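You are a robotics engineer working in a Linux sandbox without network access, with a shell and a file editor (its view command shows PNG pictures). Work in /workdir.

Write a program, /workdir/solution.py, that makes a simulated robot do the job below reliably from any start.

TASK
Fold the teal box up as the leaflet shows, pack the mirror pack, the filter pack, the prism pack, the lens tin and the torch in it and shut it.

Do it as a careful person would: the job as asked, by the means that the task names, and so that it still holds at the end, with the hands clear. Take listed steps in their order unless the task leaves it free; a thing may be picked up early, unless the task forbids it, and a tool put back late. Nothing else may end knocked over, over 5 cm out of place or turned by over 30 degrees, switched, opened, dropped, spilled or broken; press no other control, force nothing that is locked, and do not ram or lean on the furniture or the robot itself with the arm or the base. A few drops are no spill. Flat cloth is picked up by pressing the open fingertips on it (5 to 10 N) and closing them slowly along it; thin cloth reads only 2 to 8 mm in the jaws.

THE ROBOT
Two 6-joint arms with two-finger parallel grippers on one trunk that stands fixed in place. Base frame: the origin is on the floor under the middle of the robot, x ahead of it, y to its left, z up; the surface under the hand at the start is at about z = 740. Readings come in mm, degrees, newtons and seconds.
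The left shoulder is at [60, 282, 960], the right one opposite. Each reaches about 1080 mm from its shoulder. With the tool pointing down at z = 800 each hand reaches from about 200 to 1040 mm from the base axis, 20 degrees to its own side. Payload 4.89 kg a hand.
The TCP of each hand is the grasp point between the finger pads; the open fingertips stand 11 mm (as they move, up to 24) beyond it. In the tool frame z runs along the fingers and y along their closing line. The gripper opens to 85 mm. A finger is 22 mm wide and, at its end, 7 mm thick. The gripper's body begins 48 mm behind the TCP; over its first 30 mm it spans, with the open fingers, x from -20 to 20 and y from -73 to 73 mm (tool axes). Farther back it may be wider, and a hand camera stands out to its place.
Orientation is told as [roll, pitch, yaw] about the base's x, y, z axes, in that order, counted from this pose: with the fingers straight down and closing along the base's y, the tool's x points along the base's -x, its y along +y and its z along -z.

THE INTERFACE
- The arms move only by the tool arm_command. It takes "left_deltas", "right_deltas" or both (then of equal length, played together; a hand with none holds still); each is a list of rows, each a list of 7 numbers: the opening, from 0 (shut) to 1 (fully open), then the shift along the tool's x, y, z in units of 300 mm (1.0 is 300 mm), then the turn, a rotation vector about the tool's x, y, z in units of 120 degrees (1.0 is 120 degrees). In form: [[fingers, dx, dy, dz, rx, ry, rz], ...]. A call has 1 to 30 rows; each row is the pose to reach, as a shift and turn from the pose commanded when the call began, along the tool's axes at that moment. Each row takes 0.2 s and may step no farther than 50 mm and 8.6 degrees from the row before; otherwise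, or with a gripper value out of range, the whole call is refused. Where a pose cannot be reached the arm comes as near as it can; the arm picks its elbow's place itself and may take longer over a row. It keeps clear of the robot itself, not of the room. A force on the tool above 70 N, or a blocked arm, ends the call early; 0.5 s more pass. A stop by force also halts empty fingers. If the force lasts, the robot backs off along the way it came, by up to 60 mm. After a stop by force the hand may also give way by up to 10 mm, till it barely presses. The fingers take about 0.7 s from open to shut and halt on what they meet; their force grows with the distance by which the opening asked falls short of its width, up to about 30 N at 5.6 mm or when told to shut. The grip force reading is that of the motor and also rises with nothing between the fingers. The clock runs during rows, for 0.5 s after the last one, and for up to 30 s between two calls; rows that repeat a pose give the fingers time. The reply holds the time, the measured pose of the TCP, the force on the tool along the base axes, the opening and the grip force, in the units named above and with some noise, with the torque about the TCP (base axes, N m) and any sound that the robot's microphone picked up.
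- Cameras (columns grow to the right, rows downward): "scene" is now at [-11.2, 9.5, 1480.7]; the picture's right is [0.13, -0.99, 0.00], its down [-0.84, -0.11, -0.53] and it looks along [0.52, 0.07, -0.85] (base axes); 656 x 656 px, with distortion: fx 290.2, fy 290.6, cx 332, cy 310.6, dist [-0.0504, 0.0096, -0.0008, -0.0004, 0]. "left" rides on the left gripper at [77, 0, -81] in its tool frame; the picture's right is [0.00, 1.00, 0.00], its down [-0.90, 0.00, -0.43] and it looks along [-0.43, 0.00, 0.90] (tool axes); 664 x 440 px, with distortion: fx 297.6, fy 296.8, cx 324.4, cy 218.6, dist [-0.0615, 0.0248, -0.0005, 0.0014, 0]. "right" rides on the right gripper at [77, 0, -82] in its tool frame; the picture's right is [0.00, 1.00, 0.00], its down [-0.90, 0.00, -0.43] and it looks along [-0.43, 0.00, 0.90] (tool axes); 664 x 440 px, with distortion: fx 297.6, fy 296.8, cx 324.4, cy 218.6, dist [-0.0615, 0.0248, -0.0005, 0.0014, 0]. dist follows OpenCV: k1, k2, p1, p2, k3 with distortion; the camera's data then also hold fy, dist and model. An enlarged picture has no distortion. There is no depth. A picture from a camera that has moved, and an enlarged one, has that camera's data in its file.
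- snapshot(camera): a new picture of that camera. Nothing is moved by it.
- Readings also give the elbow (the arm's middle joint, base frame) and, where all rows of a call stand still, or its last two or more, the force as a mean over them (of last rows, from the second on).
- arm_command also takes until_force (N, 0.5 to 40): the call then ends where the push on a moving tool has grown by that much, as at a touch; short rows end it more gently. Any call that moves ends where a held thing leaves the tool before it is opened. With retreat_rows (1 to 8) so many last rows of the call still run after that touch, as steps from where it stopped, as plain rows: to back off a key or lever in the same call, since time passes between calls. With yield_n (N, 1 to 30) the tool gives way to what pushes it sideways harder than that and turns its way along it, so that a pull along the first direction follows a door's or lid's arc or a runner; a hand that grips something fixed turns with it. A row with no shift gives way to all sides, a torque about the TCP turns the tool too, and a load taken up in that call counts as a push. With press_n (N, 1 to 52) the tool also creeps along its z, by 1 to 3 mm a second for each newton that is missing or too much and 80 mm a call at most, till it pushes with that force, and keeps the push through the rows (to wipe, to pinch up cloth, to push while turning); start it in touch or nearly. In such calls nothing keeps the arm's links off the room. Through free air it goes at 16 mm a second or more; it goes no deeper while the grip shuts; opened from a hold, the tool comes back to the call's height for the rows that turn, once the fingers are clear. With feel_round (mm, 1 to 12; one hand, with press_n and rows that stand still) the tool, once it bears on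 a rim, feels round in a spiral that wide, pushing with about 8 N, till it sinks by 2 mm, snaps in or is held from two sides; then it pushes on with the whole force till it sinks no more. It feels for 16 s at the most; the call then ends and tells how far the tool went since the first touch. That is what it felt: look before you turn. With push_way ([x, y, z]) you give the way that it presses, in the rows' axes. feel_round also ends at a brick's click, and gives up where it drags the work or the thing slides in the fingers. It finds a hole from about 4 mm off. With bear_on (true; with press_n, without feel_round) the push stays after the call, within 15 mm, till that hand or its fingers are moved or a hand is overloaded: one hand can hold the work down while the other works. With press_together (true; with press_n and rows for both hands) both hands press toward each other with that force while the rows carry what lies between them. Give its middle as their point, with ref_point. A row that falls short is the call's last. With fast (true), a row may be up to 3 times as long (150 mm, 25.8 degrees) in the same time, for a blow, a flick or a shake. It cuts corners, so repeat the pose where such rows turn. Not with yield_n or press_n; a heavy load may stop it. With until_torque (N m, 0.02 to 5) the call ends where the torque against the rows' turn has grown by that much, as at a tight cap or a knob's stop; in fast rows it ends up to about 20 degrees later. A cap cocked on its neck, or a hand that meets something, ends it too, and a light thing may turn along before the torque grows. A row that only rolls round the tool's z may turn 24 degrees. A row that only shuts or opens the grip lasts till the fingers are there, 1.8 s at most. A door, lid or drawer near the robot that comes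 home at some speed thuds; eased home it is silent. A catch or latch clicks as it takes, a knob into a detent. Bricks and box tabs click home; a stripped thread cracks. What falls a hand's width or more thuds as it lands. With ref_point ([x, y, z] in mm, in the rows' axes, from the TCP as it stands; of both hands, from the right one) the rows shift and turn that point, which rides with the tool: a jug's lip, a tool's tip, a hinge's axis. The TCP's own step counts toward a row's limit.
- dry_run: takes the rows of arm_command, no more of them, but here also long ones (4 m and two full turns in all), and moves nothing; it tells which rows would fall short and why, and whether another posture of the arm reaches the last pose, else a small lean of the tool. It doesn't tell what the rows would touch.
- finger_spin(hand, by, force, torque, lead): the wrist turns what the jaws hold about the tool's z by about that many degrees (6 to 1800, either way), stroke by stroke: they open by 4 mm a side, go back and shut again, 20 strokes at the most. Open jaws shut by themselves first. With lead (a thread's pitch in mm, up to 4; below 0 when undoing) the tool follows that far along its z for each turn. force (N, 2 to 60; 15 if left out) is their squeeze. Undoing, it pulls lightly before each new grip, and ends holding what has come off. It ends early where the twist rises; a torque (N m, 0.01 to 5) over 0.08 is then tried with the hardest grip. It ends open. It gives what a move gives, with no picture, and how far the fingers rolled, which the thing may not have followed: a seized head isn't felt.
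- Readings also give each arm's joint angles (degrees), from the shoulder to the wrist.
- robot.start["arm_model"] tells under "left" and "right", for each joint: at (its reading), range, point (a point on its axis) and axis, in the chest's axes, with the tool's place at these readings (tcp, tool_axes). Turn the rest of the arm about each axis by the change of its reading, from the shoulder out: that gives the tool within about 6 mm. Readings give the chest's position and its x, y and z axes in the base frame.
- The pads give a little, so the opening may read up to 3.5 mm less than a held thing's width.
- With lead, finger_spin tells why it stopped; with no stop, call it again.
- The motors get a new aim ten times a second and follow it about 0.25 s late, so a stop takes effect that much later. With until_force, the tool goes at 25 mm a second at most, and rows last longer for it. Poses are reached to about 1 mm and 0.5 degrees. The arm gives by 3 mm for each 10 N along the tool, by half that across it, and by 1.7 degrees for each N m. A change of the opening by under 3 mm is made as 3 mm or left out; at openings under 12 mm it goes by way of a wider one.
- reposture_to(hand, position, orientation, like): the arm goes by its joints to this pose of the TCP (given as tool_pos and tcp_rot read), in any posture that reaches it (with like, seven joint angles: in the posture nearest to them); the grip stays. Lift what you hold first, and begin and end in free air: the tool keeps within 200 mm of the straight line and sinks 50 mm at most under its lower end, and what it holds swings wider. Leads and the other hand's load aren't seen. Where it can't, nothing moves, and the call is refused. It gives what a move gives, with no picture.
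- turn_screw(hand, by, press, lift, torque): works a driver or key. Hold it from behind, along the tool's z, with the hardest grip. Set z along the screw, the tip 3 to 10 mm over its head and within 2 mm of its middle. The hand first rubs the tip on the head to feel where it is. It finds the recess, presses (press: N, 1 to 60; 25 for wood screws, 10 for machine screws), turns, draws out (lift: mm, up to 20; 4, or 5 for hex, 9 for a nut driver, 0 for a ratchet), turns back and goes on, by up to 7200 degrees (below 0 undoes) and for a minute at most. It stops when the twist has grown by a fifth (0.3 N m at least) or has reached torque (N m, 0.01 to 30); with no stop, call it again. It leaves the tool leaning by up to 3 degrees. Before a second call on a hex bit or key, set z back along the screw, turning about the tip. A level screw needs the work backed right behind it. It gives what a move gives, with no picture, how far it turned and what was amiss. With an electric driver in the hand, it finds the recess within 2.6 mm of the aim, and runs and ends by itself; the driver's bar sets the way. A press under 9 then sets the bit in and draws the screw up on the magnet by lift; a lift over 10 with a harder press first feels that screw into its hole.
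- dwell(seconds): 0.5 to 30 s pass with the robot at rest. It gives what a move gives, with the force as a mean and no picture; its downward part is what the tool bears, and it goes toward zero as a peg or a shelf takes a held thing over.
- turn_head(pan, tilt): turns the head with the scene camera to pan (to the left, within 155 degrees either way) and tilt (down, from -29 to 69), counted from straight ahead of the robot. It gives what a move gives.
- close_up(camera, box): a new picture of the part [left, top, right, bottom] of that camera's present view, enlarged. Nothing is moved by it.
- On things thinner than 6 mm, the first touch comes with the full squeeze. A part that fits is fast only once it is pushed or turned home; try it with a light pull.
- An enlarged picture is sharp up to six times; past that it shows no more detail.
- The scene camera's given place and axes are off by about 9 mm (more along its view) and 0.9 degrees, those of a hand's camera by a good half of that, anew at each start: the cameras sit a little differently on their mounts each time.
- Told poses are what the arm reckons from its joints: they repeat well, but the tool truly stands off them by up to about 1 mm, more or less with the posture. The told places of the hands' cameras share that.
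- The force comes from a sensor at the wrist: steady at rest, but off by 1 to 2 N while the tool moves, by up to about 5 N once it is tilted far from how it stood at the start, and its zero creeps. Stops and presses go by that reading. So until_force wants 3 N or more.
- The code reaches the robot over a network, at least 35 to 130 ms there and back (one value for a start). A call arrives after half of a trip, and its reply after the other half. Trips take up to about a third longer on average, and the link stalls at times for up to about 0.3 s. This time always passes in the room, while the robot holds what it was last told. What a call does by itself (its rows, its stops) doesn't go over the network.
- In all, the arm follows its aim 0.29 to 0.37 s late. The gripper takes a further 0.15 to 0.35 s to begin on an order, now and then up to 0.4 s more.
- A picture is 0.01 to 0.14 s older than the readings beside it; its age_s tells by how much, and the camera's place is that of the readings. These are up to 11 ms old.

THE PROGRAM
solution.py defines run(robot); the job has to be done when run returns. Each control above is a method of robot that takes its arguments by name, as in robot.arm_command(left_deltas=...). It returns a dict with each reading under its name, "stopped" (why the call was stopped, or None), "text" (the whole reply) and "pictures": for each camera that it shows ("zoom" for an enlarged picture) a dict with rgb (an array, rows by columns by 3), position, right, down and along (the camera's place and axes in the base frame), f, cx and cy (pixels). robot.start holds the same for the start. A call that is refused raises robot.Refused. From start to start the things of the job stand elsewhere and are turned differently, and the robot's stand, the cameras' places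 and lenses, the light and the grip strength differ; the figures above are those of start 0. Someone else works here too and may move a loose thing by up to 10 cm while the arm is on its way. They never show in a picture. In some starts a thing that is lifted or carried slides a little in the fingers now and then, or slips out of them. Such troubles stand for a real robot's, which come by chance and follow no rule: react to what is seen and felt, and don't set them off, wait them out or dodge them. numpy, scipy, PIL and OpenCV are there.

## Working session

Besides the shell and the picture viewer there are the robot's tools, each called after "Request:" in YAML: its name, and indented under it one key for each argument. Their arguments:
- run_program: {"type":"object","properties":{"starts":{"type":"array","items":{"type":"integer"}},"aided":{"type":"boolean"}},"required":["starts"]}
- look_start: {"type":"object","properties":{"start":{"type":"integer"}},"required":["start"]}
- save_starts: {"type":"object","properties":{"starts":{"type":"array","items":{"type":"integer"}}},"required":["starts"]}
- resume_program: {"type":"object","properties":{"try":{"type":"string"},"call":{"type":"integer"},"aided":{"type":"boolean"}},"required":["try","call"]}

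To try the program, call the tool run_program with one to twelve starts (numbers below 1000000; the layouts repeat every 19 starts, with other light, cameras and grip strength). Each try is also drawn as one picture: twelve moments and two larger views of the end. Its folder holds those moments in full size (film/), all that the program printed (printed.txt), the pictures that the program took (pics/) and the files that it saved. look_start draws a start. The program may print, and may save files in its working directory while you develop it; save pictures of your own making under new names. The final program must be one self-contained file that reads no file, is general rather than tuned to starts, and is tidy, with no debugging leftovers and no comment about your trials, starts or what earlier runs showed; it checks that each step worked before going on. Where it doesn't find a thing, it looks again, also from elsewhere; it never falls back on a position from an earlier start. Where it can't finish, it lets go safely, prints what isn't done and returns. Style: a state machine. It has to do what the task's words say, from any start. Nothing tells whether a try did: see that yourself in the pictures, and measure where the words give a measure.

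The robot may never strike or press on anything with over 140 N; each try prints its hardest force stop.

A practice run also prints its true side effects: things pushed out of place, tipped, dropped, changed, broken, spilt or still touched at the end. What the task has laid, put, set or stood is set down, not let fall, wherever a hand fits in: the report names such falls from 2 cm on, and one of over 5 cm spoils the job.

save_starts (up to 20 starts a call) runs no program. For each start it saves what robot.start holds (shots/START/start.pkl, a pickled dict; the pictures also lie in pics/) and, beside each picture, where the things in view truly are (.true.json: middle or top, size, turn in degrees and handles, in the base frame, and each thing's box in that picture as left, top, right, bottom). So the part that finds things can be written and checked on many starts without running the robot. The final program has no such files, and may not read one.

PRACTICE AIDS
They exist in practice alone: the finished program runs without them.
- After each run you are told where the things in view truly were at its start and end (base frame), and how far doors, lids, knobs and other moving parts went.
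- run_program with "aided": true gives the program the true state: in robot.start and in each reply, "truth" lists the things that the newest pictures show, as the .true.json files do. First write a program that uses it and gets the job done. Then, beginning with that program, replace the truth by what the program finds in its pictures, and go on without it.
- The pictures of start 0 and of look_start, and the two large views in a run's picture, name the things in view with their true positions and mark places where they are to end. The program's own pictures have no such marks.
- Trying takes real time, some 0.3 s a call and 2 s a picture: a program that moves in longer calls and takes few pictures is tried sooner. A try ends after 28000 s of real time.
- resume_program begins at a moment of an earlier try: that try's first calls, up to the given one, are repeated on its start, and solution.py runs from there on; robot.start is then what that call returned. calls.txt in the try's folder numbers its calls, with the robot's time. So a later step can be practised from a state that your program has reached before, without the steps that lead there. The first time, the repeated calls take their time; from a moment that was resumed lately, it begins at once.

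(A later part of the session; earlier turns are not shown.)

```bash
cd /workdir && cat dev/final/00_head.py dev/final/10_model.py dev/final/20_vision.py
```

```text
"""Fold the teal mailer box as its leaflet shows, pack the five goods in it and shut it.

Lengths are in mm, angles in degrees and forces in N.  The box frame has its origin on the
table under the middle of the box's floor: u points to the lid, v to the left and w up.
A hand's pose is that of the end of its shut fingertips.
"""
import itertools
import re
from collections import Counter, namedtuple
from enum import Enum

import cv2
import numpy as np
from scipy.optimize import least_squares
from scipy.spatial.transform import Rotation

TABLE = 740.0
HANDS = ("left", "right")
SIGN = {"left": 1, "right": -1}
OTHER = {"left": "right", "right": "left"}
X, Y, Z = np.eye(3)


# ---------------------------------------------------------------------------- geometry

def vec(*numbers):
    return np.array(numbers, float)


def unit(v):
    return v / np.linalg.norm(v)


def cos_sin(angle):
    return np.cos(np.radians(angle)), np.sin(np.radians(angle))


def wrap(angle, period=360.0):
    return (angle + period / 2) % period - period / 2


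def turn(axis, angle):
    """The rotation by an angle about a unit axis."""
    c, s = cos_sin(angle)
    x, y, z = axis
    return c * np.eye(3) + s * np.array([[0, -z, y], [z, 0, -x], [-y, x, 0]]) + (1 - c) * np.outer(axis, axis)


def rotation_vector(matrix):
    return np.degrees(Rotation.from_matrix(matrix).as_rotvec())


def rotation(vector):
    return Rotation.from_rotvec(np.radians(vector)).as_matrix()


def axes_from(x, z):
    """Tool axes with the fingers along z and the camera's side as near to x as can be."""
    z = unit(z)
    x = unit(x - z * (x @ z))
    return np.column_stack([x, np.cross(z, x), z])


# ---------------------------------------------------------------------------- the box

CARD = 2.8
HALF_LENGTH, HALF_WIDTH = 91.5, 86.5
WALL = 48.1
EAR_HINGE = 88.0
LID_HINGE = HALF_LENGTH + WALL
LID_LENGTH = 172.9
FLAP_HINGE = LID_HINGE + LID_LENGTH
WING_HINGE = 82.0
FRONT_EDGE, FLAP_EDGE = 195.3, 353.5

# A panel of the flat blank: the panel it hangs on, the way from the crease to the free edge,
# its outline (ending on the crease) and the outline's edges that are creases, not cuts.
Panel = namedtuple("Panel", "parent out outline creases")


def blank_panels():
    def across(half):
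        return half + [(u, -v) for u, v in reversed(half)]

    panels = {
        "floor": Panel(None, None, across([(-HALF_LENGTH, HALF_WIDTH), (HALF_LENGTH, HALF_WIDTH)]), (0, 1, 2)),
        "front wall": Panel("floor", -X, across([(-HALF_LENGTH, 88), (-139.3, 88)]), (1,)),
        "wall top": Panel("front wall", -X, across([(-139.3, 84), (-146.3, 84)]), (1,)),
        "inner wall": Panel("wall top", -X, across(
            [(-146.3, 84), (-192.5, 80.5), (-192.5, 67), (-FRONT_EDGE, 64), (-FRONT_EDGE, 32), (-192.5, 29)]), ()),
        "back wall": Panel("floor", X, across([(HALF_LENGTH, 88), (LID_HINGE, 88)]), (1,)),
        "lid": Panel("back wall", X, across([(LID_HINGE, WING_HINGE), (FLAP_HINGE, WING_HINGE)]), (0, 1, 2)),
        "flap": Panel("lid", X, across([(FLAP_HINGE, 78), (FLAP_EDGE, 65)]), ()),
    }
    side = [(-EAR_HINGE, HALF_WIDTH), (-EAR_HINGE, 134.8), (EAR_HINGE, 134.8), (EAR_HINGE, HALF_WIDTH)]
    wing = [(146.5, WING_HINGE), (153, 97), (170, 110.5), (193, 121.8), (292, 121.8), (307, WING_HINGE)]
    for name, s in SIGN.items():
        panels[f"{name} side"] = Panel("floor", s * Y, [(u, s * v) for u, v in side], (0, 2))
        panels[f"{name} wing"] = Panel("lid", s * Y, [(u, s * v) for u, v in wing], ())
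        for end, e, tip in (("front", -1, 147.5), ("back", 1, 144.5)):
            ear = [(EAR_HINGE, 90.5), (tip, 90.5), (tip, 122), (tip - 19, 133), (EAR_HINGE, 133)]
            panels[f"{name} {end} ear"] = Panel(f"{name} side", e * X, [(e * u, s * v) for u, v in ear], ())
    return panels


PANELS = blank_panels()
HINGES = [name for name in PANELS if name != "floor"]
PLACE = ["x", "y", "heading"]


def hangs_on(name, hinge):
    return name is not None and (name == hinge or hangs_on(PANELS[name].parent, hinge))


def contains(outline, points):
    """Which of the points lie in an outline."""
    (u0, v0), (u1, v1) = np.array(outline).T, np.roll(outline, -1, 0).T
    u, v = points[:, :1], points[:, 1:2]
    crossed = ((v0 > v) != (v1 > v)) & (u < u0 + (u1 - u0) * (v - v0) / (v1 - v0 + 1e-9))
    return crossed.sum(1) % 2 == 1


def sample_panels(spacing=7.0):
    """Points along all outlines: their panel, place, tangent and outward way, and whether they are on a cut."""
    rows = []
    for index, panel in enumerate(PANELS.values()):
        corners = np.array([(u, v, 0.0) for u, v in panel.outline])
        for k, (a, b) in enumerate(zip(corners, np.roll(corners, -1, 0))):
            tangent = unit(b - a)
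            outward = np.cross(tangent, Z)
            outward *= -1 if contains(panel.outline, ((a + b) / 2 + outward)[None])[0] else 1
            count = max(1, int(np.linalg.norm(b - a) / spacing))
            cut = k not in panel.creases and k < len(corners) - 1
            rows += [(index, a + (b - a) * (i + 0.5) / count, tangent, outward, cut) for i in range(count)]
    return [np.array(column) for column in zip(*rows)]


EDGE_PANEL, EDGE_POINT, EDGE_TANGENT, EDGE_OUTWARD, EDGE_CUT = sample_panels()


class Box(dict):
    """The box's place on the table and the angle of each crease, from flat."""

    def changed(self, values):
        return Box({**self, **values})

    @property
    def origin(self):
        return vec(self["x"], self["y"], TABLE)

    @property
    def axes(self):
        return turn(Z, self["heading"])

    def to_base(self, points):
        return np.asarray(points, float) @ self.axes.T + self.origin

    def to_box(self, points):
        return (np.asarray(points, float) - self.origin) @ self.axes

    def frames(self):
        """For each panel, the rotation and shift that take its flat middle plane to the base frame."""
        frames = {}
        for name, panel in PANELS.items():
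            if panel.parent is None:
                frames[name] = self.axes, self.origin + Z * CARD / 2
                continue
            axes, shift = frames[panel.parent]
            fold = turn(vec(panel.out[1], -panel.out[0], 0), self[name])
            crease = vec(*panel.outline[0], 0)
            frames[name] = axes @ fold, shift + axes @ (crease - fold @ crease)
        return tuple(np.array(part) for part in zip(*frames.values()))

    def outline_points(self):
        axes, shifts = self.frames()
        return each_times(axes[EDGE_PANEL], EDGE_POINT) + shifts[EDGE_PANEL]


def each_times(matrices, vectors):
    return np.einsum("nij,nj->ni", matrices, vectors)


# ---------------------------------------------------------------------------- seeing the box

class View:
    """A picture with its camera; mount is the correction (shift, turn) of the camera's told pose."""

    def __init__(self, camera, picture, mount=np.zeros(6)):
        self.camera, self.picture = camera, picture
        self.rgb = np.asarray(picture["rgb"], np.float32)
        red, green, blue = cv2.split(cv2.GaussianBlur(self.rgb, (0, 0), 0.8))
        light = red + green + blue + 15
        self.green = 2 * green - red - blue
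        self.teal = (((np.minimum(green, blue) - red) / light > 0.075) & (self.green / light > 0.09)
                     & (blue > 0.72 * green))
        self.wood = (red - blue) / light > 0.11
        self.dark = (light < 190) & ~self.teal
        self.set_mount(mount)

    def set_mount(self, mount):
        told = np.column_stack([self.picture[key] for key in ("right", "down", "along")])
        self.axes = told @ rotation(mount[3:])
        self.position = self.picture["position"] + told @ mount[:3]

    def project(self, points):
        lens = self.picture
        local = (points - self.position) @ self.axes
        x, y = (np.clip(local[..., k] / np.maximum(local[..., 2], 1.0), -1.8, 1.8) for k in (0, 1))
        k1, k2, p1, p2, k3 = lens.get("dist", np.zeros(5))
        r2 = x * x + y * y
        gain = 1 + r2 * (k1 + r2 * (k2 + r2 * k3))
        x, y = (x * gain + 2 * p1 * x * y + p2 * (r2 + 2 * x * x),
                y * gain + 2 * p2 * x * y + p1 * (r2 + 2 * y * y))
        return np.stack([lens["f"] * x + lens["cx"], lens.get("fy", lens["f"]) * y + lens["cy"]], -1)

    def shows(self, pixels, margin=4):
        size = np.array(self.rgb.shape[1::-1])
        return ((pixels > margin) & (pixels < size - 1 - margin)).all(-1)


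def sample(image, pixels):
    """An image's values at pixels of any shape; zero outside it."""
    grid = pixels.reshape(-1, pixels.shape[-2], 2).astype(np.float32)
    values = cv2.remap(np.asarray(image, np.float32), grid, None, cv2.INTER_LINEAR)
    return values.reshape(pixels.shape[:-1] + image.shape[2:])


def search_place(view, box, reach, swing):
    """The place, within a reach and swing of the box's, at which its shape covers most teal and least table."""
    evidence = cv2.GaussianBlur(view.teal.astype(np.float32) - view.wood, (0, 0), 1.0)
    shape = box.to_box(box.outline_points())
    middles = np.array([shape[EDGE_PANEL == k].mean(0) for k in range(len(PANELS))])[EDGE_PANEL]
    shape = (shape + 0.15 * (middles - shape))[::6]
    step, turn_step = max(reach / 16, 8.0), 6.0
    while step > 1:
        offsets = np.arange(-reach, reach + 0.1, step)
        shifts = box.origin + np.array([(x, y, 0) for x in offsets for y in offsets])
        headings = box["heading"] + np.arange(-swing, swing + 0.1, turn_step)
        scores = np.array([sample(evidence, view.project(shifts[:, None] + shape @ turn(Z, h).T)).mean(1)
                           for h in headings])
        best = np.argwhere(scores >= scores.max() - 0.002)
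        i, j = best[len(best) // 2]
        box = box.changed({"x": shifts[j, 0], "y": shifts[j, 1], "heading": wrap(headings[i])})
        reach, swing, step, turn_step = 1.5 * step, 1.5 * turn_step, step / 2, turn_step / 2
    return box, scores.max()


def meets_card(frames, eye, points, own, before):
    """Which rays from the eye through the points meet another panel, up to this far beyond the point."""
    rays = points - eye
    limit = 1 + before / np.linalg.norm(rays, axis=1)
    met = np.zeros(len(points), bool)
    for index, (panel, axes, shift) in enumerate(zip(PANELS.values(), *frames)):
        start, ways = (eye - shift) @ axes, rays @ axes
        reach = -start[2] / np.where(np.abs(ways[:, 2]) < 1e-6, 1e-6, ways[:, 2])
        met |= (own != index) & (reach > 0) & (reach < limit) & contains(panel.outline, start + ways * reach[:, None])
    return met


Edges = namedtuple("Edges", "panel flat pixel normal")


def expected_edges(view, box, hinge="floor"):
    """Where the view should show the teal end, on the panels that hang on a hinge."""
    frames = box.frames()
    chosen = np.array([hangs_on(name, hinge) for name in PANELS])[EDGE_PANEL]
    panel, cut = EDGE_PANEL[chosen], EDGE_CUT[chosen]
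    axes = frames[0][panel]
    middle = each_times(axes, EDGE_POINT[chosen]) + frames[1][panel]
    tangent, outward = each_times(axes, EDGE_TANGENT[chosen]), each_times(axes, EDGE_OUTWARD[chosen])
    to_eye = view.position - middle
    face = np.sign((axes[:, :, 2] * to_eye).sum(1))[:, None] * CARD / 2
    point = middle + axes[:, :, 2] * face
    pixel = view.project(point)
    along = view.project(point + tangent) - pixel
    length = np.linalg.norm(along, axis=1)
    normal = along[:, ::-1] * (1, -1) / (length[:, None] + 1e-9)
    rim_in_view = (outward * to_eye).sum(1) > 0
    beyond = point + 2.5 * outward - 2 * axes[:, :, 2] * face * rim_in_view[:, None]
    normal *= np.sign((normal * (view.project(beyond) - pixel)).sum(1))[:, None]
    rim = (normal * (view.project(middle - axes[:, :, 2] * face) - pixel)).sum(1)
    behind_finger = sample(view.dark, pixel[:, None] - normal[:, None] * vec(3, 6)[:, None]).min(1) > 0.5
    keep = (view.shows(pixel) & ~behind_finger & (length > 0.25)
            & ~meets_card(frames, view.position, point, panel, -2.0)
            & (cut & (rim > 1.0) | ~meets_card(frames, view.position, beyond, panel, 1000.0))
            & (cut | ~rim_in_view))
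    return Edges(panel[keep], (EDGE_POINT[chosen] + Z * face)[keep], pixel[keep], normal[keep])


def find_edges(view, edges, reach):
    """For each expected edge, how far along its normal the teal ends, and how clearly (0 to 1)."""
    if not len(edges.pixel):
        return np.zeros(0), np.zeros(0)
    steps = np.arange(-reach - 2, reach + 2.1, 0.5)
    lines = edges.pixel[:, None] + edges.normal[:, None] * steps[:, None]
    tangent = edges.normal[:, None, ::-1] * (1, -1)
    profile = np.mean([sample(view.green, lines + k * tangent) for k in (-1.5, 0, 1.5)], 0)
    drop = profile[:, :-4] - profile[:, 4:]
    inside = sample(view.teal, lines[:, :-8])
    clarity = np.clip(2.5 * drop[:, 2:-2] / (np.abs(profile[:, :-8]) + 15), 0, None) * inside
    peak = (drop[:, 2:-2] >= drop[:, 1:-3]) & (drop[:, 2:-2] > drop[:, 3:-1])
    offsets = steps[4:-4]
    merit = peak * np.minimum(clarity, 1) * (1 - 0.4 * (offsets / reach) ** 2)
    rows, best = np.arange(len(lines)), merit.argmax(1)
    before, at, after = (drop[rows, best + 2 + k] for k in (-1, 0, 1))
    fine = np.clip(0.25 * (after - before) / np.maximum(2 * at - before - after, 1e-3), -0.25, 0.25)
    return offsets[best] + fine, np.clip((merit[rows, best] - 0.2) / 0.5, 0, 1)


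def agreement(views, box, hinge="floor", reach=2.0):
    """How clearly each expected edge of what hangs on a hinge is there."""
    return np.concatenate([find_edges(view, expected_edges(view, box, hinge), reach)[1] for view in views])


def scan_hinges(views, box, ranges):
    """The angles, out of these ranges for a chain of creases, whose edges are best found."""
    def merit(candidate):
        return (agreement(views, candidate, next(iter(ranges)), 3.0) - 0.4).sum()

    candidates = [box.changed(dict(zip(ranges, angles))) for angles in itertools.product(*ranges.values())]
    return max([box] + candidates, key=merit)


def fit(views, box, hinges=(), mounts=None, reaches=(8, 5, 3, 2)):
    """Fit the box's place and these creases to the edges in the views; given mounts are fitted too, in place."""
    names = PLACE + list(hinges)
    cameras = sorted({view.camera for view in views}) if mounts is not None else []
    first = np.array([box[name] for name in names] + [0.0] * 6 * len(cameras))
    spread = np.array([100.0] * 3 + [8.0] * len(hinges) + ([6.0] * 3 + [0.6] * 3) * len(cameras))
    values = np.concatenate([first[:len(names)]] + [mounts[camera] for camera in cameras])

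    def apply(values):
        for camera, mount in zip(cameras, values[len(names):].reshape(-1, 6)):
            mounts[camera] = mount
        for view in views if cameras else ():
            view.set_mount(mounts[view.camera])
        return box.changed(dict(zip(names, values)))

    def positions(values, found):
        axes, shifts = apply(values).frames()
        return np.concatenate([
            (view.project(each_times(axes[edges.panel], edges.flat) + shifts[edges.panel]) * edges.normal).sum(1)
            for view, edges in zip(views, found)])

    for reach in reaches:
        found = [expected_edges(view, apply(values)) for view in views]
        offset, clarity = (np.concatenate(part) for part in
                           zip(*(find_edges(view, edges, reach) for view, edges in zip(views, found))))
        now = positions(values, found)
        slopes = np.column_stack([(positions(values + 0.05 * e, found) - now) / 0.05 for e in np.eye(len(values))])
        step = np.zeros(len(values))
        for scale in (reach, reach / 2, reach / 4, reach / 4):
            weight = clarity / (1 + ((offset - slopes @ step) / scale) ** 2)
            step = np.linalg.solve((slopes.T * weight) @ slopes + np.diag(spread ** -2.0),
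                                   (slopes.T * weight) @ offset + (first - values) / spread ** 2)
        values = values + step
    return apply(values)


def merit(views, box):
    return (agreement(views, box) - 0.4).sum()


def measure(views, box, expected):
    """The box as the views show it, where these creases were just to be bent to the expected angles."""
    hinges = list(expected)
    guesses = [fit(views, guess, hinges, reaches=(16, 10, 6, 4, 2)) for guess in (box.changed(expected), box)]
    return max(guesses, key=lambda guess: merit(views, guess))


def obstructed(views, points):
    """Which points of the table are in some view, and in none of them bare wood or card."""
    shown, bare = False, False
    for view in views:
        pixels = view.project(points)
        shown |= view.shows(pixels) & (sample(view.dark, pixels) < 0.5)
        bare |= sample(cv2.blur(np.float32(view.wood | view.teal), (5, 5)), pixels) > 0.5
    return shown & ~bare
```

```bash
cd /workdir && cat dev/final/30_goods.py dev/final/40_arms.py dev/final/50_poses.py
```

```text
# ---------------------------------------------------------------------------- seeing the goods

GOODS_LEVEL = TABLE + 4

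# A good's size, its colour (hue, spread of hue, least saturation; none for the tin) and its spot in the box.
Good = namedtuple("Good", "length width height colour spot")
GOODS = {
    "mirror pack": Good(55, 40, 18, (218, 17, 0.30), (52, 35)),
    "filter pack": Good(50, 36, 17, (53, 10, 0.35), (-43, 37)),
    "prism pack": Good(56, 26, 22, (135, 22, 0.20), (4, -4)),
    "lens tin": Good(46, 46, 19, None, (55, -33)),
    "torch": Good(62, 26, 18, (358, 14, 0.30), (-39, -40)),
}
Sighting = namedtuple("Sighting", "middle heading")
WAYS = np.column_stack(cos_sin(np.arange(0, 360, 10)))


def find_good(view, good, near, reach, level=GOODS_LEVEL):
    """Where a good that stands on a level is, within reach of a point; None where the view doesn't show it."""
    steps = np.arange(-reach - good.length, reach + good.length + 1.0)
    grid = np.stack(np.broadcast_arrays(near[0] + steps, near[1] + steps[:, None], level + good.height), -1)
    picture = cv2.cvtColor(sample(view.rgb, view.project(grid)) / 255, cv2.COLOR_RGB2HSV)
    eye = view.position - grid[0, 0]
    found = find_pack(picture, good, eye) if good.colour else find_tin(picture, good)
    return found and Sighting(grid[0, 0] + vec(found[0], found[1], -good.height), found[2])


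def find_pack(picture, good, eye):
    """The coloured patch of a top view, if any, whose hull is that of the pack seen from the eye."""
    hue, spread, least = good.colour
    mask = (np.abs(wrap(picture[..., 0] - hue)) < spread) & (picture[..., 1] > least) & (picture[..., 2] > 0.12)
    mask = cv2.morphologyEx(mask.astype(np.uint8), cv2.MORPH_CLOSE, np.ones((3, 3)))
    mask = cv2.morphologyEx(mask, cv2.MORPH_OPEN, np.ones((3, 3)))
    corners = np.array(list(itertools.product((-0.5, 0.5), repeat=2))) * (good.length, good.width)

    def misfit(place, extent):
        top = place[:2] + corners @ turn(Z, place[2])[:2, :2].T
        foot = top + (eye[:2] - top) * good.height / (eye[2] + good.height)
        error = (np.vstack([top, foot]) @ WAYS.T).max(0) - extent
        return error - 0.5 * error.mean()

    fits = []
    for contour in cv2.findContours(mask, cv2.RETR_EXTERNAL, cv2.CHAIN_APPROX_SIMPLE)[0]:
        hull = cv2.convexHull(contour)
        if 0.6 < cv2.contourArea(hull) / (good.length * good.width) < 2.5:
            extent = (hull[:, 0] @ WAYS.T).max(0)
            fits += [least_squares(misfit, [*hull[:, 0].mean(0), heading], args=(extent,))
                     for heading in (0, 45, 90, 135)]
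    best = min(fits, key=lambda result: result.cost, default=None)
    return tuple(best.x) if best and np.sqrt(np.mean(best.fun ** 2)) < 2.5 else None


def find_tin(picture, good):
    """The place in a top view, if any, where a rim runs all round a colourless, lettered lid."""
    light = cv2.GaussianBlur(np.log(picture[..., 2] + 0.05), (0, 0), 0.8)
    slope = np.stack(np.gradient(light)[::-1], -1)
    rim = np.zeros_like(light)
    for x, y in WAYS:
        across = np.abs(slope @ np.float32([x, y])) - 1.5 * np.abs(slope @ np.float32([-y, x]))
        across = np.clip(across / 0.03, -0.3, 1)
        for radius in good.width / 2 - vec(0.5, 1.5, 2.5, 3.5):
            shift = np.float32([[1, 0, -radius * x], [0, 1, -radius * y]])
            rim += cv2.warpAffine(across, shift, light.shape) / (4 * len(WAYS))
    plain = cv2.blur(((picture[..., 1] < 0.25) & (picture[..., 2] > 0.3)).astype(np.float32), (29, 29))
    letters = cv2.blur(cv2.morphologyEx(light, cv2.MORPH_BLACKHAT, np.ones((7, 7))), (19, 19))
    score = cv2.GaussianBlur(rim, (0, 0), 0.7) * (plain > 0.7) * (letters > 0.04)
    row, column = np.unravel_index(score.argmax(), score.shape)
    return (column, row, None) if score.max() > 0.25 else None


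# ---------------------------------------------------------------------------- moving the hands

TIP = 24.0
OPEN = 85.0
HALF_FINGER = 11.0
FINGER_SPAN = 92.0
GIVE = 0.4
DOWN = np.diag([-1.0, 1.0, -1.0])

Pose = namedtuple("Pose", "tip axes opening")


class Trouble(Exception):
    """A step did not go as it should."""


def setback(opening):
    """How far the fingertips draw back from their shut place as they open."""
    return 57 * (0.995 - np.sqrt(1 - (opening / 114 - 0.101) ** 2))


def fingers_at(point, axes, opening):
    """The pose whose opened fingertips lie to both sides of a point."""
    return Pose(point + axes[:, 2] * setback(opening), axes, opening)


def upright(yaw, lean=0.0, toward=0.0):
    """Tool axes with the fingers down and the hand leaning toward a heading."""
    return turn(turn(Z, toward) @ Y, lean) @ turn(Z, yaw) @ DOWN


def shifted(pose, shift):
    return pose._replace(tip=pose.tip + shift)


def backed(pose, distance):
    return shifted(pose, -distance * pose.axes[:, 2])


def at_height(pose, z):
    return pose._replace(tip=vec(pose.tip[0], pose.tip[1], z))


def between(a, b, part):
    return Pose(a.tip + part * (b.tip - a.tip), a.axes @ rotation(part * rotation_vector(a.axes.T @ b.axes)), b.opening)


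def from_shoulder(hand, point):
    return point[:2] - (60.0, 420.0 * SIGN[hand])


def bearing(hand, point):
    """The tool's yaw over a point when the wrist is in the middle of its range."""
    x, y = from_shoulder(hand, point)
    return np.degrees(np.arctan2(y, x) + SIGN[hand] * np.arcsin(min(1, 133 / np.hypot(x, y))))


def wrist_yaw(hand, pose):
    """The tool's yaw, counted on from the middle of the wrist's range."""
    q = pose.axes @ DOWN
    middle = bearing(hand, pose.tip)
    return middle + wrap(np.degrees(np.arctan2(q[1, 0] - q[0, 1], q[0, 0] + q[1, 1])) - middle)


def route(hand, start, goal, height):
    """The way to a pose at a height, with the wrist turning inside its range."""
    ends = [at_height(pose, max(height, pose.tip[2])) for pose in (start, goal)]
    yaws = [wrist_yaw(hand, pose) for pose in ends]
    middle = between(*(pose._replace(axes=turn(Z, -yaw) @ pose.axes) for pose, yaw in zip(ends, yaws)), 0.5)
    return [ends[0], middle._replace(axes=turn(Z, np.mean(yaws)) @ middle.axes), ends[1], goal]


class Arms:
    """Moves the hands through poses of the base frame and keeps what is commanded and what was read."""

    def __init__(self, robot):
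        self.robot, self.reading = robot, robot.start
        self.pose = {hand: self.measured(hand) for hand in HANDS}
        self.clicks = 0

    def measured(self, hand):
        axes = Rotation.from_euler("xyz", self.reading[f"{hand}_tcp_rot"], degrees=True).as_matrix() @ DOWN
        return Pose(self.reading[f"{hand}_tool_pos"] + TIP * axes[:, 2], axes, min(OPEN, self.opening(hand)))

    def opening(self, hand):
        return self.reading[f"{hand}_opening"]

    def force(self, hand):
        return vec(*self.reading[f"{hand}_wrist_force"])

    def note(self, reply):
        self.reading = reply
        self.clicks += sum(line.count("click") for line in reply["text"].splitlines() if "heard" in line)
        return reply

    def resync(self, hand):
        self.pose[hand] = self.measured(hand)._replace(opening=self.pose[hand].opening)

    def deltas(self, rows):
        def row(start, pose):
            shift = start.axes.T @ (backed(pose, TIP).tip - backed(start, TIP).tip) / 300
            return [float(n) for n in (pose.opening / OPEN, *shift, *rotation_vector(start.axes.T @ pose.axes) / 120)]

        return {f"{hand}_deltas": [row(self.pose[hand], pose) for pose in poses] for hand, poses in rows.items()}

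    def rows(self, ways, step, swing):
        """The ways, cut into rows of at most a step and a swing, the hands in time with each other."""
        rows = {hand: [self.pose[hand]] for hand in ways}
        for goals in zip(*ways.values()):
            legs = [(poses[-1], goal) for poses, goal in zip(rows.values(), goals)]
            size = max(max(np.linalg.norm(b.tip - a.tip) / step,
                           np.linalg.norm(rotation_vector(a.axes.T @ b.axes)) / swing) for a, b in legs)
            count = max(1, int(np.ceil(size - 0.01)))
            for poses, (a, b) in zip(rows.values(), legs):
                poses += [between(a, b, (k + 1) / count) for k in range(count)]
        return {hand: poses[1:] for hand, poses in rows.items()}

    def move(self, ways, step=40.0, swing=8.0, rest=0):
        """Take each hand along its way; a stop because the fingers lost touch with something is passed over."""
        rows = self.rows({hand: way + way[-1:] * rest for hand, way in ways.items()}, step, swing)
        stops = 0
        while any(rows.values()):
            part = {hand: poses[:20] for hand, poses in rows.items()}
            reply = self.note(self.robot.arm_command(**self.deltas(part)))
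            stop = reply["stopped"]
            if not stop and "out of reach" not in reply["text"]:
                self.pose.update({hand: poses[-1] for hand, poses in part.items()})
                rows = {hand: poses[20:] for hand, poses in rows.items()}
                continue
            for hand in HANDS if stop else ways:
                self.resync(hand)
            stops += 1
            if "left the tool" not in (stop or "") or stops > 5:
                raise Trouble(stop or "a pose is out of reach")
            done = int(re.search(r"row (\d+)|$", stop).group(1) or 0)
            rows = self.rows({hand: poses[done:] or poses[-1:] for hand, poses in rows.items()}, step, swing)

    def touch(self, hand, goal, force=3.0):
        """Go straight toward a pose till something is felt; tells whether it was."""
        start = self.pose[hand]
        rows = self.rows({hand: [goal]}, max(4.0, np.linalg.norm(goal.tip - start.tip) / 29), 8.0)
        stop = self.note(self.robot.arm_command(**self.deltas(rows), until_force=force))["stopped"]
        way = goal.tip - start.tip
        self.pose[hand] = between(start, goal, (self.measured(hand).tip - start.tip) @ way / (way @ way) if stop else 1)
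        if stop and "as was asked" not in stop:
            self.resync(hand)
            raise Trouble(stop)
        return bool(stop)

    def bear_down(self, hand, force):
        """Press straight down with a force, and keep pressing till the hand is moved."""
        down = [float(n) for n in -self.pose[hand].axes[2]]
        rows = self.deltas({hand: [self.pose[hand]] * 3})
        self.note(self.robot.arm_command(**rows, press_n=force, bear_on=True, push_way=down))

    def grip(self, hand, opening):
        self.move({hand: [self.pose[hand]._replace(opening=opening)]}, rest=1)
        return self.opening(hand)

    def rise(self, hand, height):
        """Lift a hand straight up out of touch, and take up its pose afresh if it has strayed from the commanded."""
        if self.pose[hand].tip[2] < height - 1:
            clear = at_height(self.pose[hand], min(height, self.pose[hand].tip[2] + 25))
            self.move({hand: [between(self.pose[hand], clear, 0.5), clear, at_height(clear, height)]}, rest=1)
        if np.linalg.norm(self.measured(hand).tip - self.pose[hand].tip) > 2.5:
            self.resync(hand)

    def travel(self, hand, goal, height):
        self.rise(hand, height)
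        self.move({hand: route(hand, self.pose[hand], goal, height)[1:]}, step=45, rest=1)

    def can_reach(self, ways):
        return "short" not in self.robot.dry_run(**self.deltas(ways))["text"]

    def wait(self, seconds):
        self.note(self.robot.dwell(seconds=seconds))


# ---------------------------------------------------------------------------- poses in the box frame

def holding_pose(u, v, toward, lean):
    """The shut fingertips on the box's floor, the hand leaning out of the other's way."""
    return Pose(vec(u, v, CARD + HALF_FINGER * cos_sin(lean)[1]), upright(toward + 180, lean, toward), 0.0)


class Crease(namedtuple("Crease", "point out length camera_side")):
    """A crease of the flat blank, on whose panel the open hand works with the narrow faces of both fingers."""

    def pose(self, first, second=None):
        """The fingertips at these (distance, height) from the crease."""
        first, second = (self.out * distance + Z * height for distance, height in (first, second or first))
        y = -self.camera_side * unit(FINGER_SPAN * np.cross(Z, self.out) + first - second)
        x = unit(np.cross(Z, y))
        middle = self.point + (first + second) / 2 + self.out * HALF_FINGER
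        return fingers_at(middle, np.column_stack([x, y, np.cross(x, y)]), OPEN)

    def under(self, angle, radius, drop):
        """The fingertips under the panel's edge as it swings up."""
        c, s = cos_sin(angle)
        return self.pose((radius * c + s * CARD / 2, radius * s - drop))

    def over(self, angle, radius, height=0.0):
        """The fingertips on the outside of a panel that is bent past the upright about a crease at a height."""
        c, s = cos_sin(angle)
        return self.pose((radius * c + s * CARD / 2, height + radius * s + (1 - c) * CARD / 2))


def side_crease(side, u=0.0):
    return Crease(vec(u, SIGN[side] * HALF_WIDTH, 0), SIGN[side] * Y, 48.3, 1)


FRONT_CREASE = Crease(-HALF_LENGTH * X, -X, FRONT_EDGE - HALF_LENGTH, 1)
LID_CREASE = Crease(LID_HINGE * X, X, FLAP_EDGE - LID_HINGE, -1)


def ear_pose(side, end, angle, last):
    """The shut fingers behind an ear of a raised side, turned as they are to be at the last angle."""
    def way(angle):
        c, s = cos_sin(angle)
        return vec(end * c, -SIGN[side] * s, 0)

    push, normal = way(last + 90), way(angle + 90)
    axes = axes_from(-push, 0.09 * push - Z)
    thickness = HALF_FINGER * abs(axes[:, 0] @ normal) + 13 * abs(axes[:, 1] @ normal) + CARD / 2
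    return Pose(vec(end * EAR_HINGE, SIGN[side] * 87.5, 15) + 42 * way(angle) - thickness * normal, axes, 0.0)


# The inner pad's u, the fingertips' w and the opening that roll the inner wall down.
ROLL = [(-100, 82, 60), (-63, 71, 55), (-55, 55, 50), (-54.5, 42.4, 44), (-59.6, 32.5, 35), (-61, 20, 32),
        (-65, 13, 28), (-70, 10, 23), (-75, 10, 18), (-80, 10, 13), (-83.5, 10, 9)]


def astride_pose(u, w, opening):
    """The fingers astride the front wall, the inner one's pad at u."""
    return fingers_at(vec(u - opening / 2, -10, w), upright(90), opening)


def lid_frame(wall, lid):
    """The middle of the lid's crease, the way along the lid and the way off its inner face."""
    c, s = cos_sin(wall)
    crease = vec(HALF_LENGTH + WALL * c, 0, CARD / 2 + WALL * s)
    c, s = cos_sin(wall + lid)
    return crease, vec(c, 0, s), vec(-s, 0, c)


def wing_pinch(side, wall, lid, angle, opening, slant):
    """A wing at an angle between the pads, the hand slanting toward the lid's free end."""
    crease, along, inward = lid_frame(wall, lid)
    out = vec(*cos_sin(angle)) @ (SIGN[side] * Y, inward)
    c, s = cos_sin(slant)
    tip = crease + 120 * along + SIGN[side] * WING_HINGE * Y + (14 + HALF_FINGER * s) * out
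    return Pose(tip, axes_from(out, -c * out - s * along), opening)


def flap_pinch(wall, lid, angle, opening):
    """The flap at an angle between the pads, the hand slanting to the left."""
    crease, along, inward = lid_frame(wall, lid)
    out = vec(*cos_sin(angle)) @ (along, inward)
    c, s = cos_sin(35)
    return Pose(crease + LID_LENGTH * along + 20 * Y + (14 + HALF_FINGER * s) * out,
                axes_from(Y, -c * out - s * Y), opening)


def corner_pose(crease, out, inward, up, angle, depth, slant):
    """One fingertip on the lid's outside and one on that of a tab, which hangs on a crease at an angle."""
    c, s = cos_sin(angle)
    reach = depth * c + s * CARD / 2
    c, s = cos_sin(35)
    opening = (depth + CARD / 2) / s
    across, down = out * c + inward * s, inward * c - out * s
    middle = crease + out * (reach - opening * c) - inward * CARD / 2 + across * opening / 2
    c, s = cos_sin(slant)
    return fingers_at(middle - 9 * abs(s) * down, axes_from(up * c + down * s, down * c - up * s), opening)


def wing_corner(side, wall, lid, angle, slant=0.0, place=120.0):
    crease, along, inward = lid_frame(wall, lid)
    out = SIGN[side] * Y
    return corner_pose(crease + place * along + WING_HINGE * out, out, inward, along, angle, 25, slant)


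def flap_corner(wall, lid, angle):
    crease, along, inward = lid_frame(wall, lid)
    return corner_pose(crease + LID_LENGTH * along - 30 * Y, along, inward, -Y, angle, 26, 35)


def back_stop_pose(u, w):
    """The open fingers behind the back wall."""
    return fingers_at(vec(u + 10, -10, w), upright(0, 25, 0), OPEN)
```

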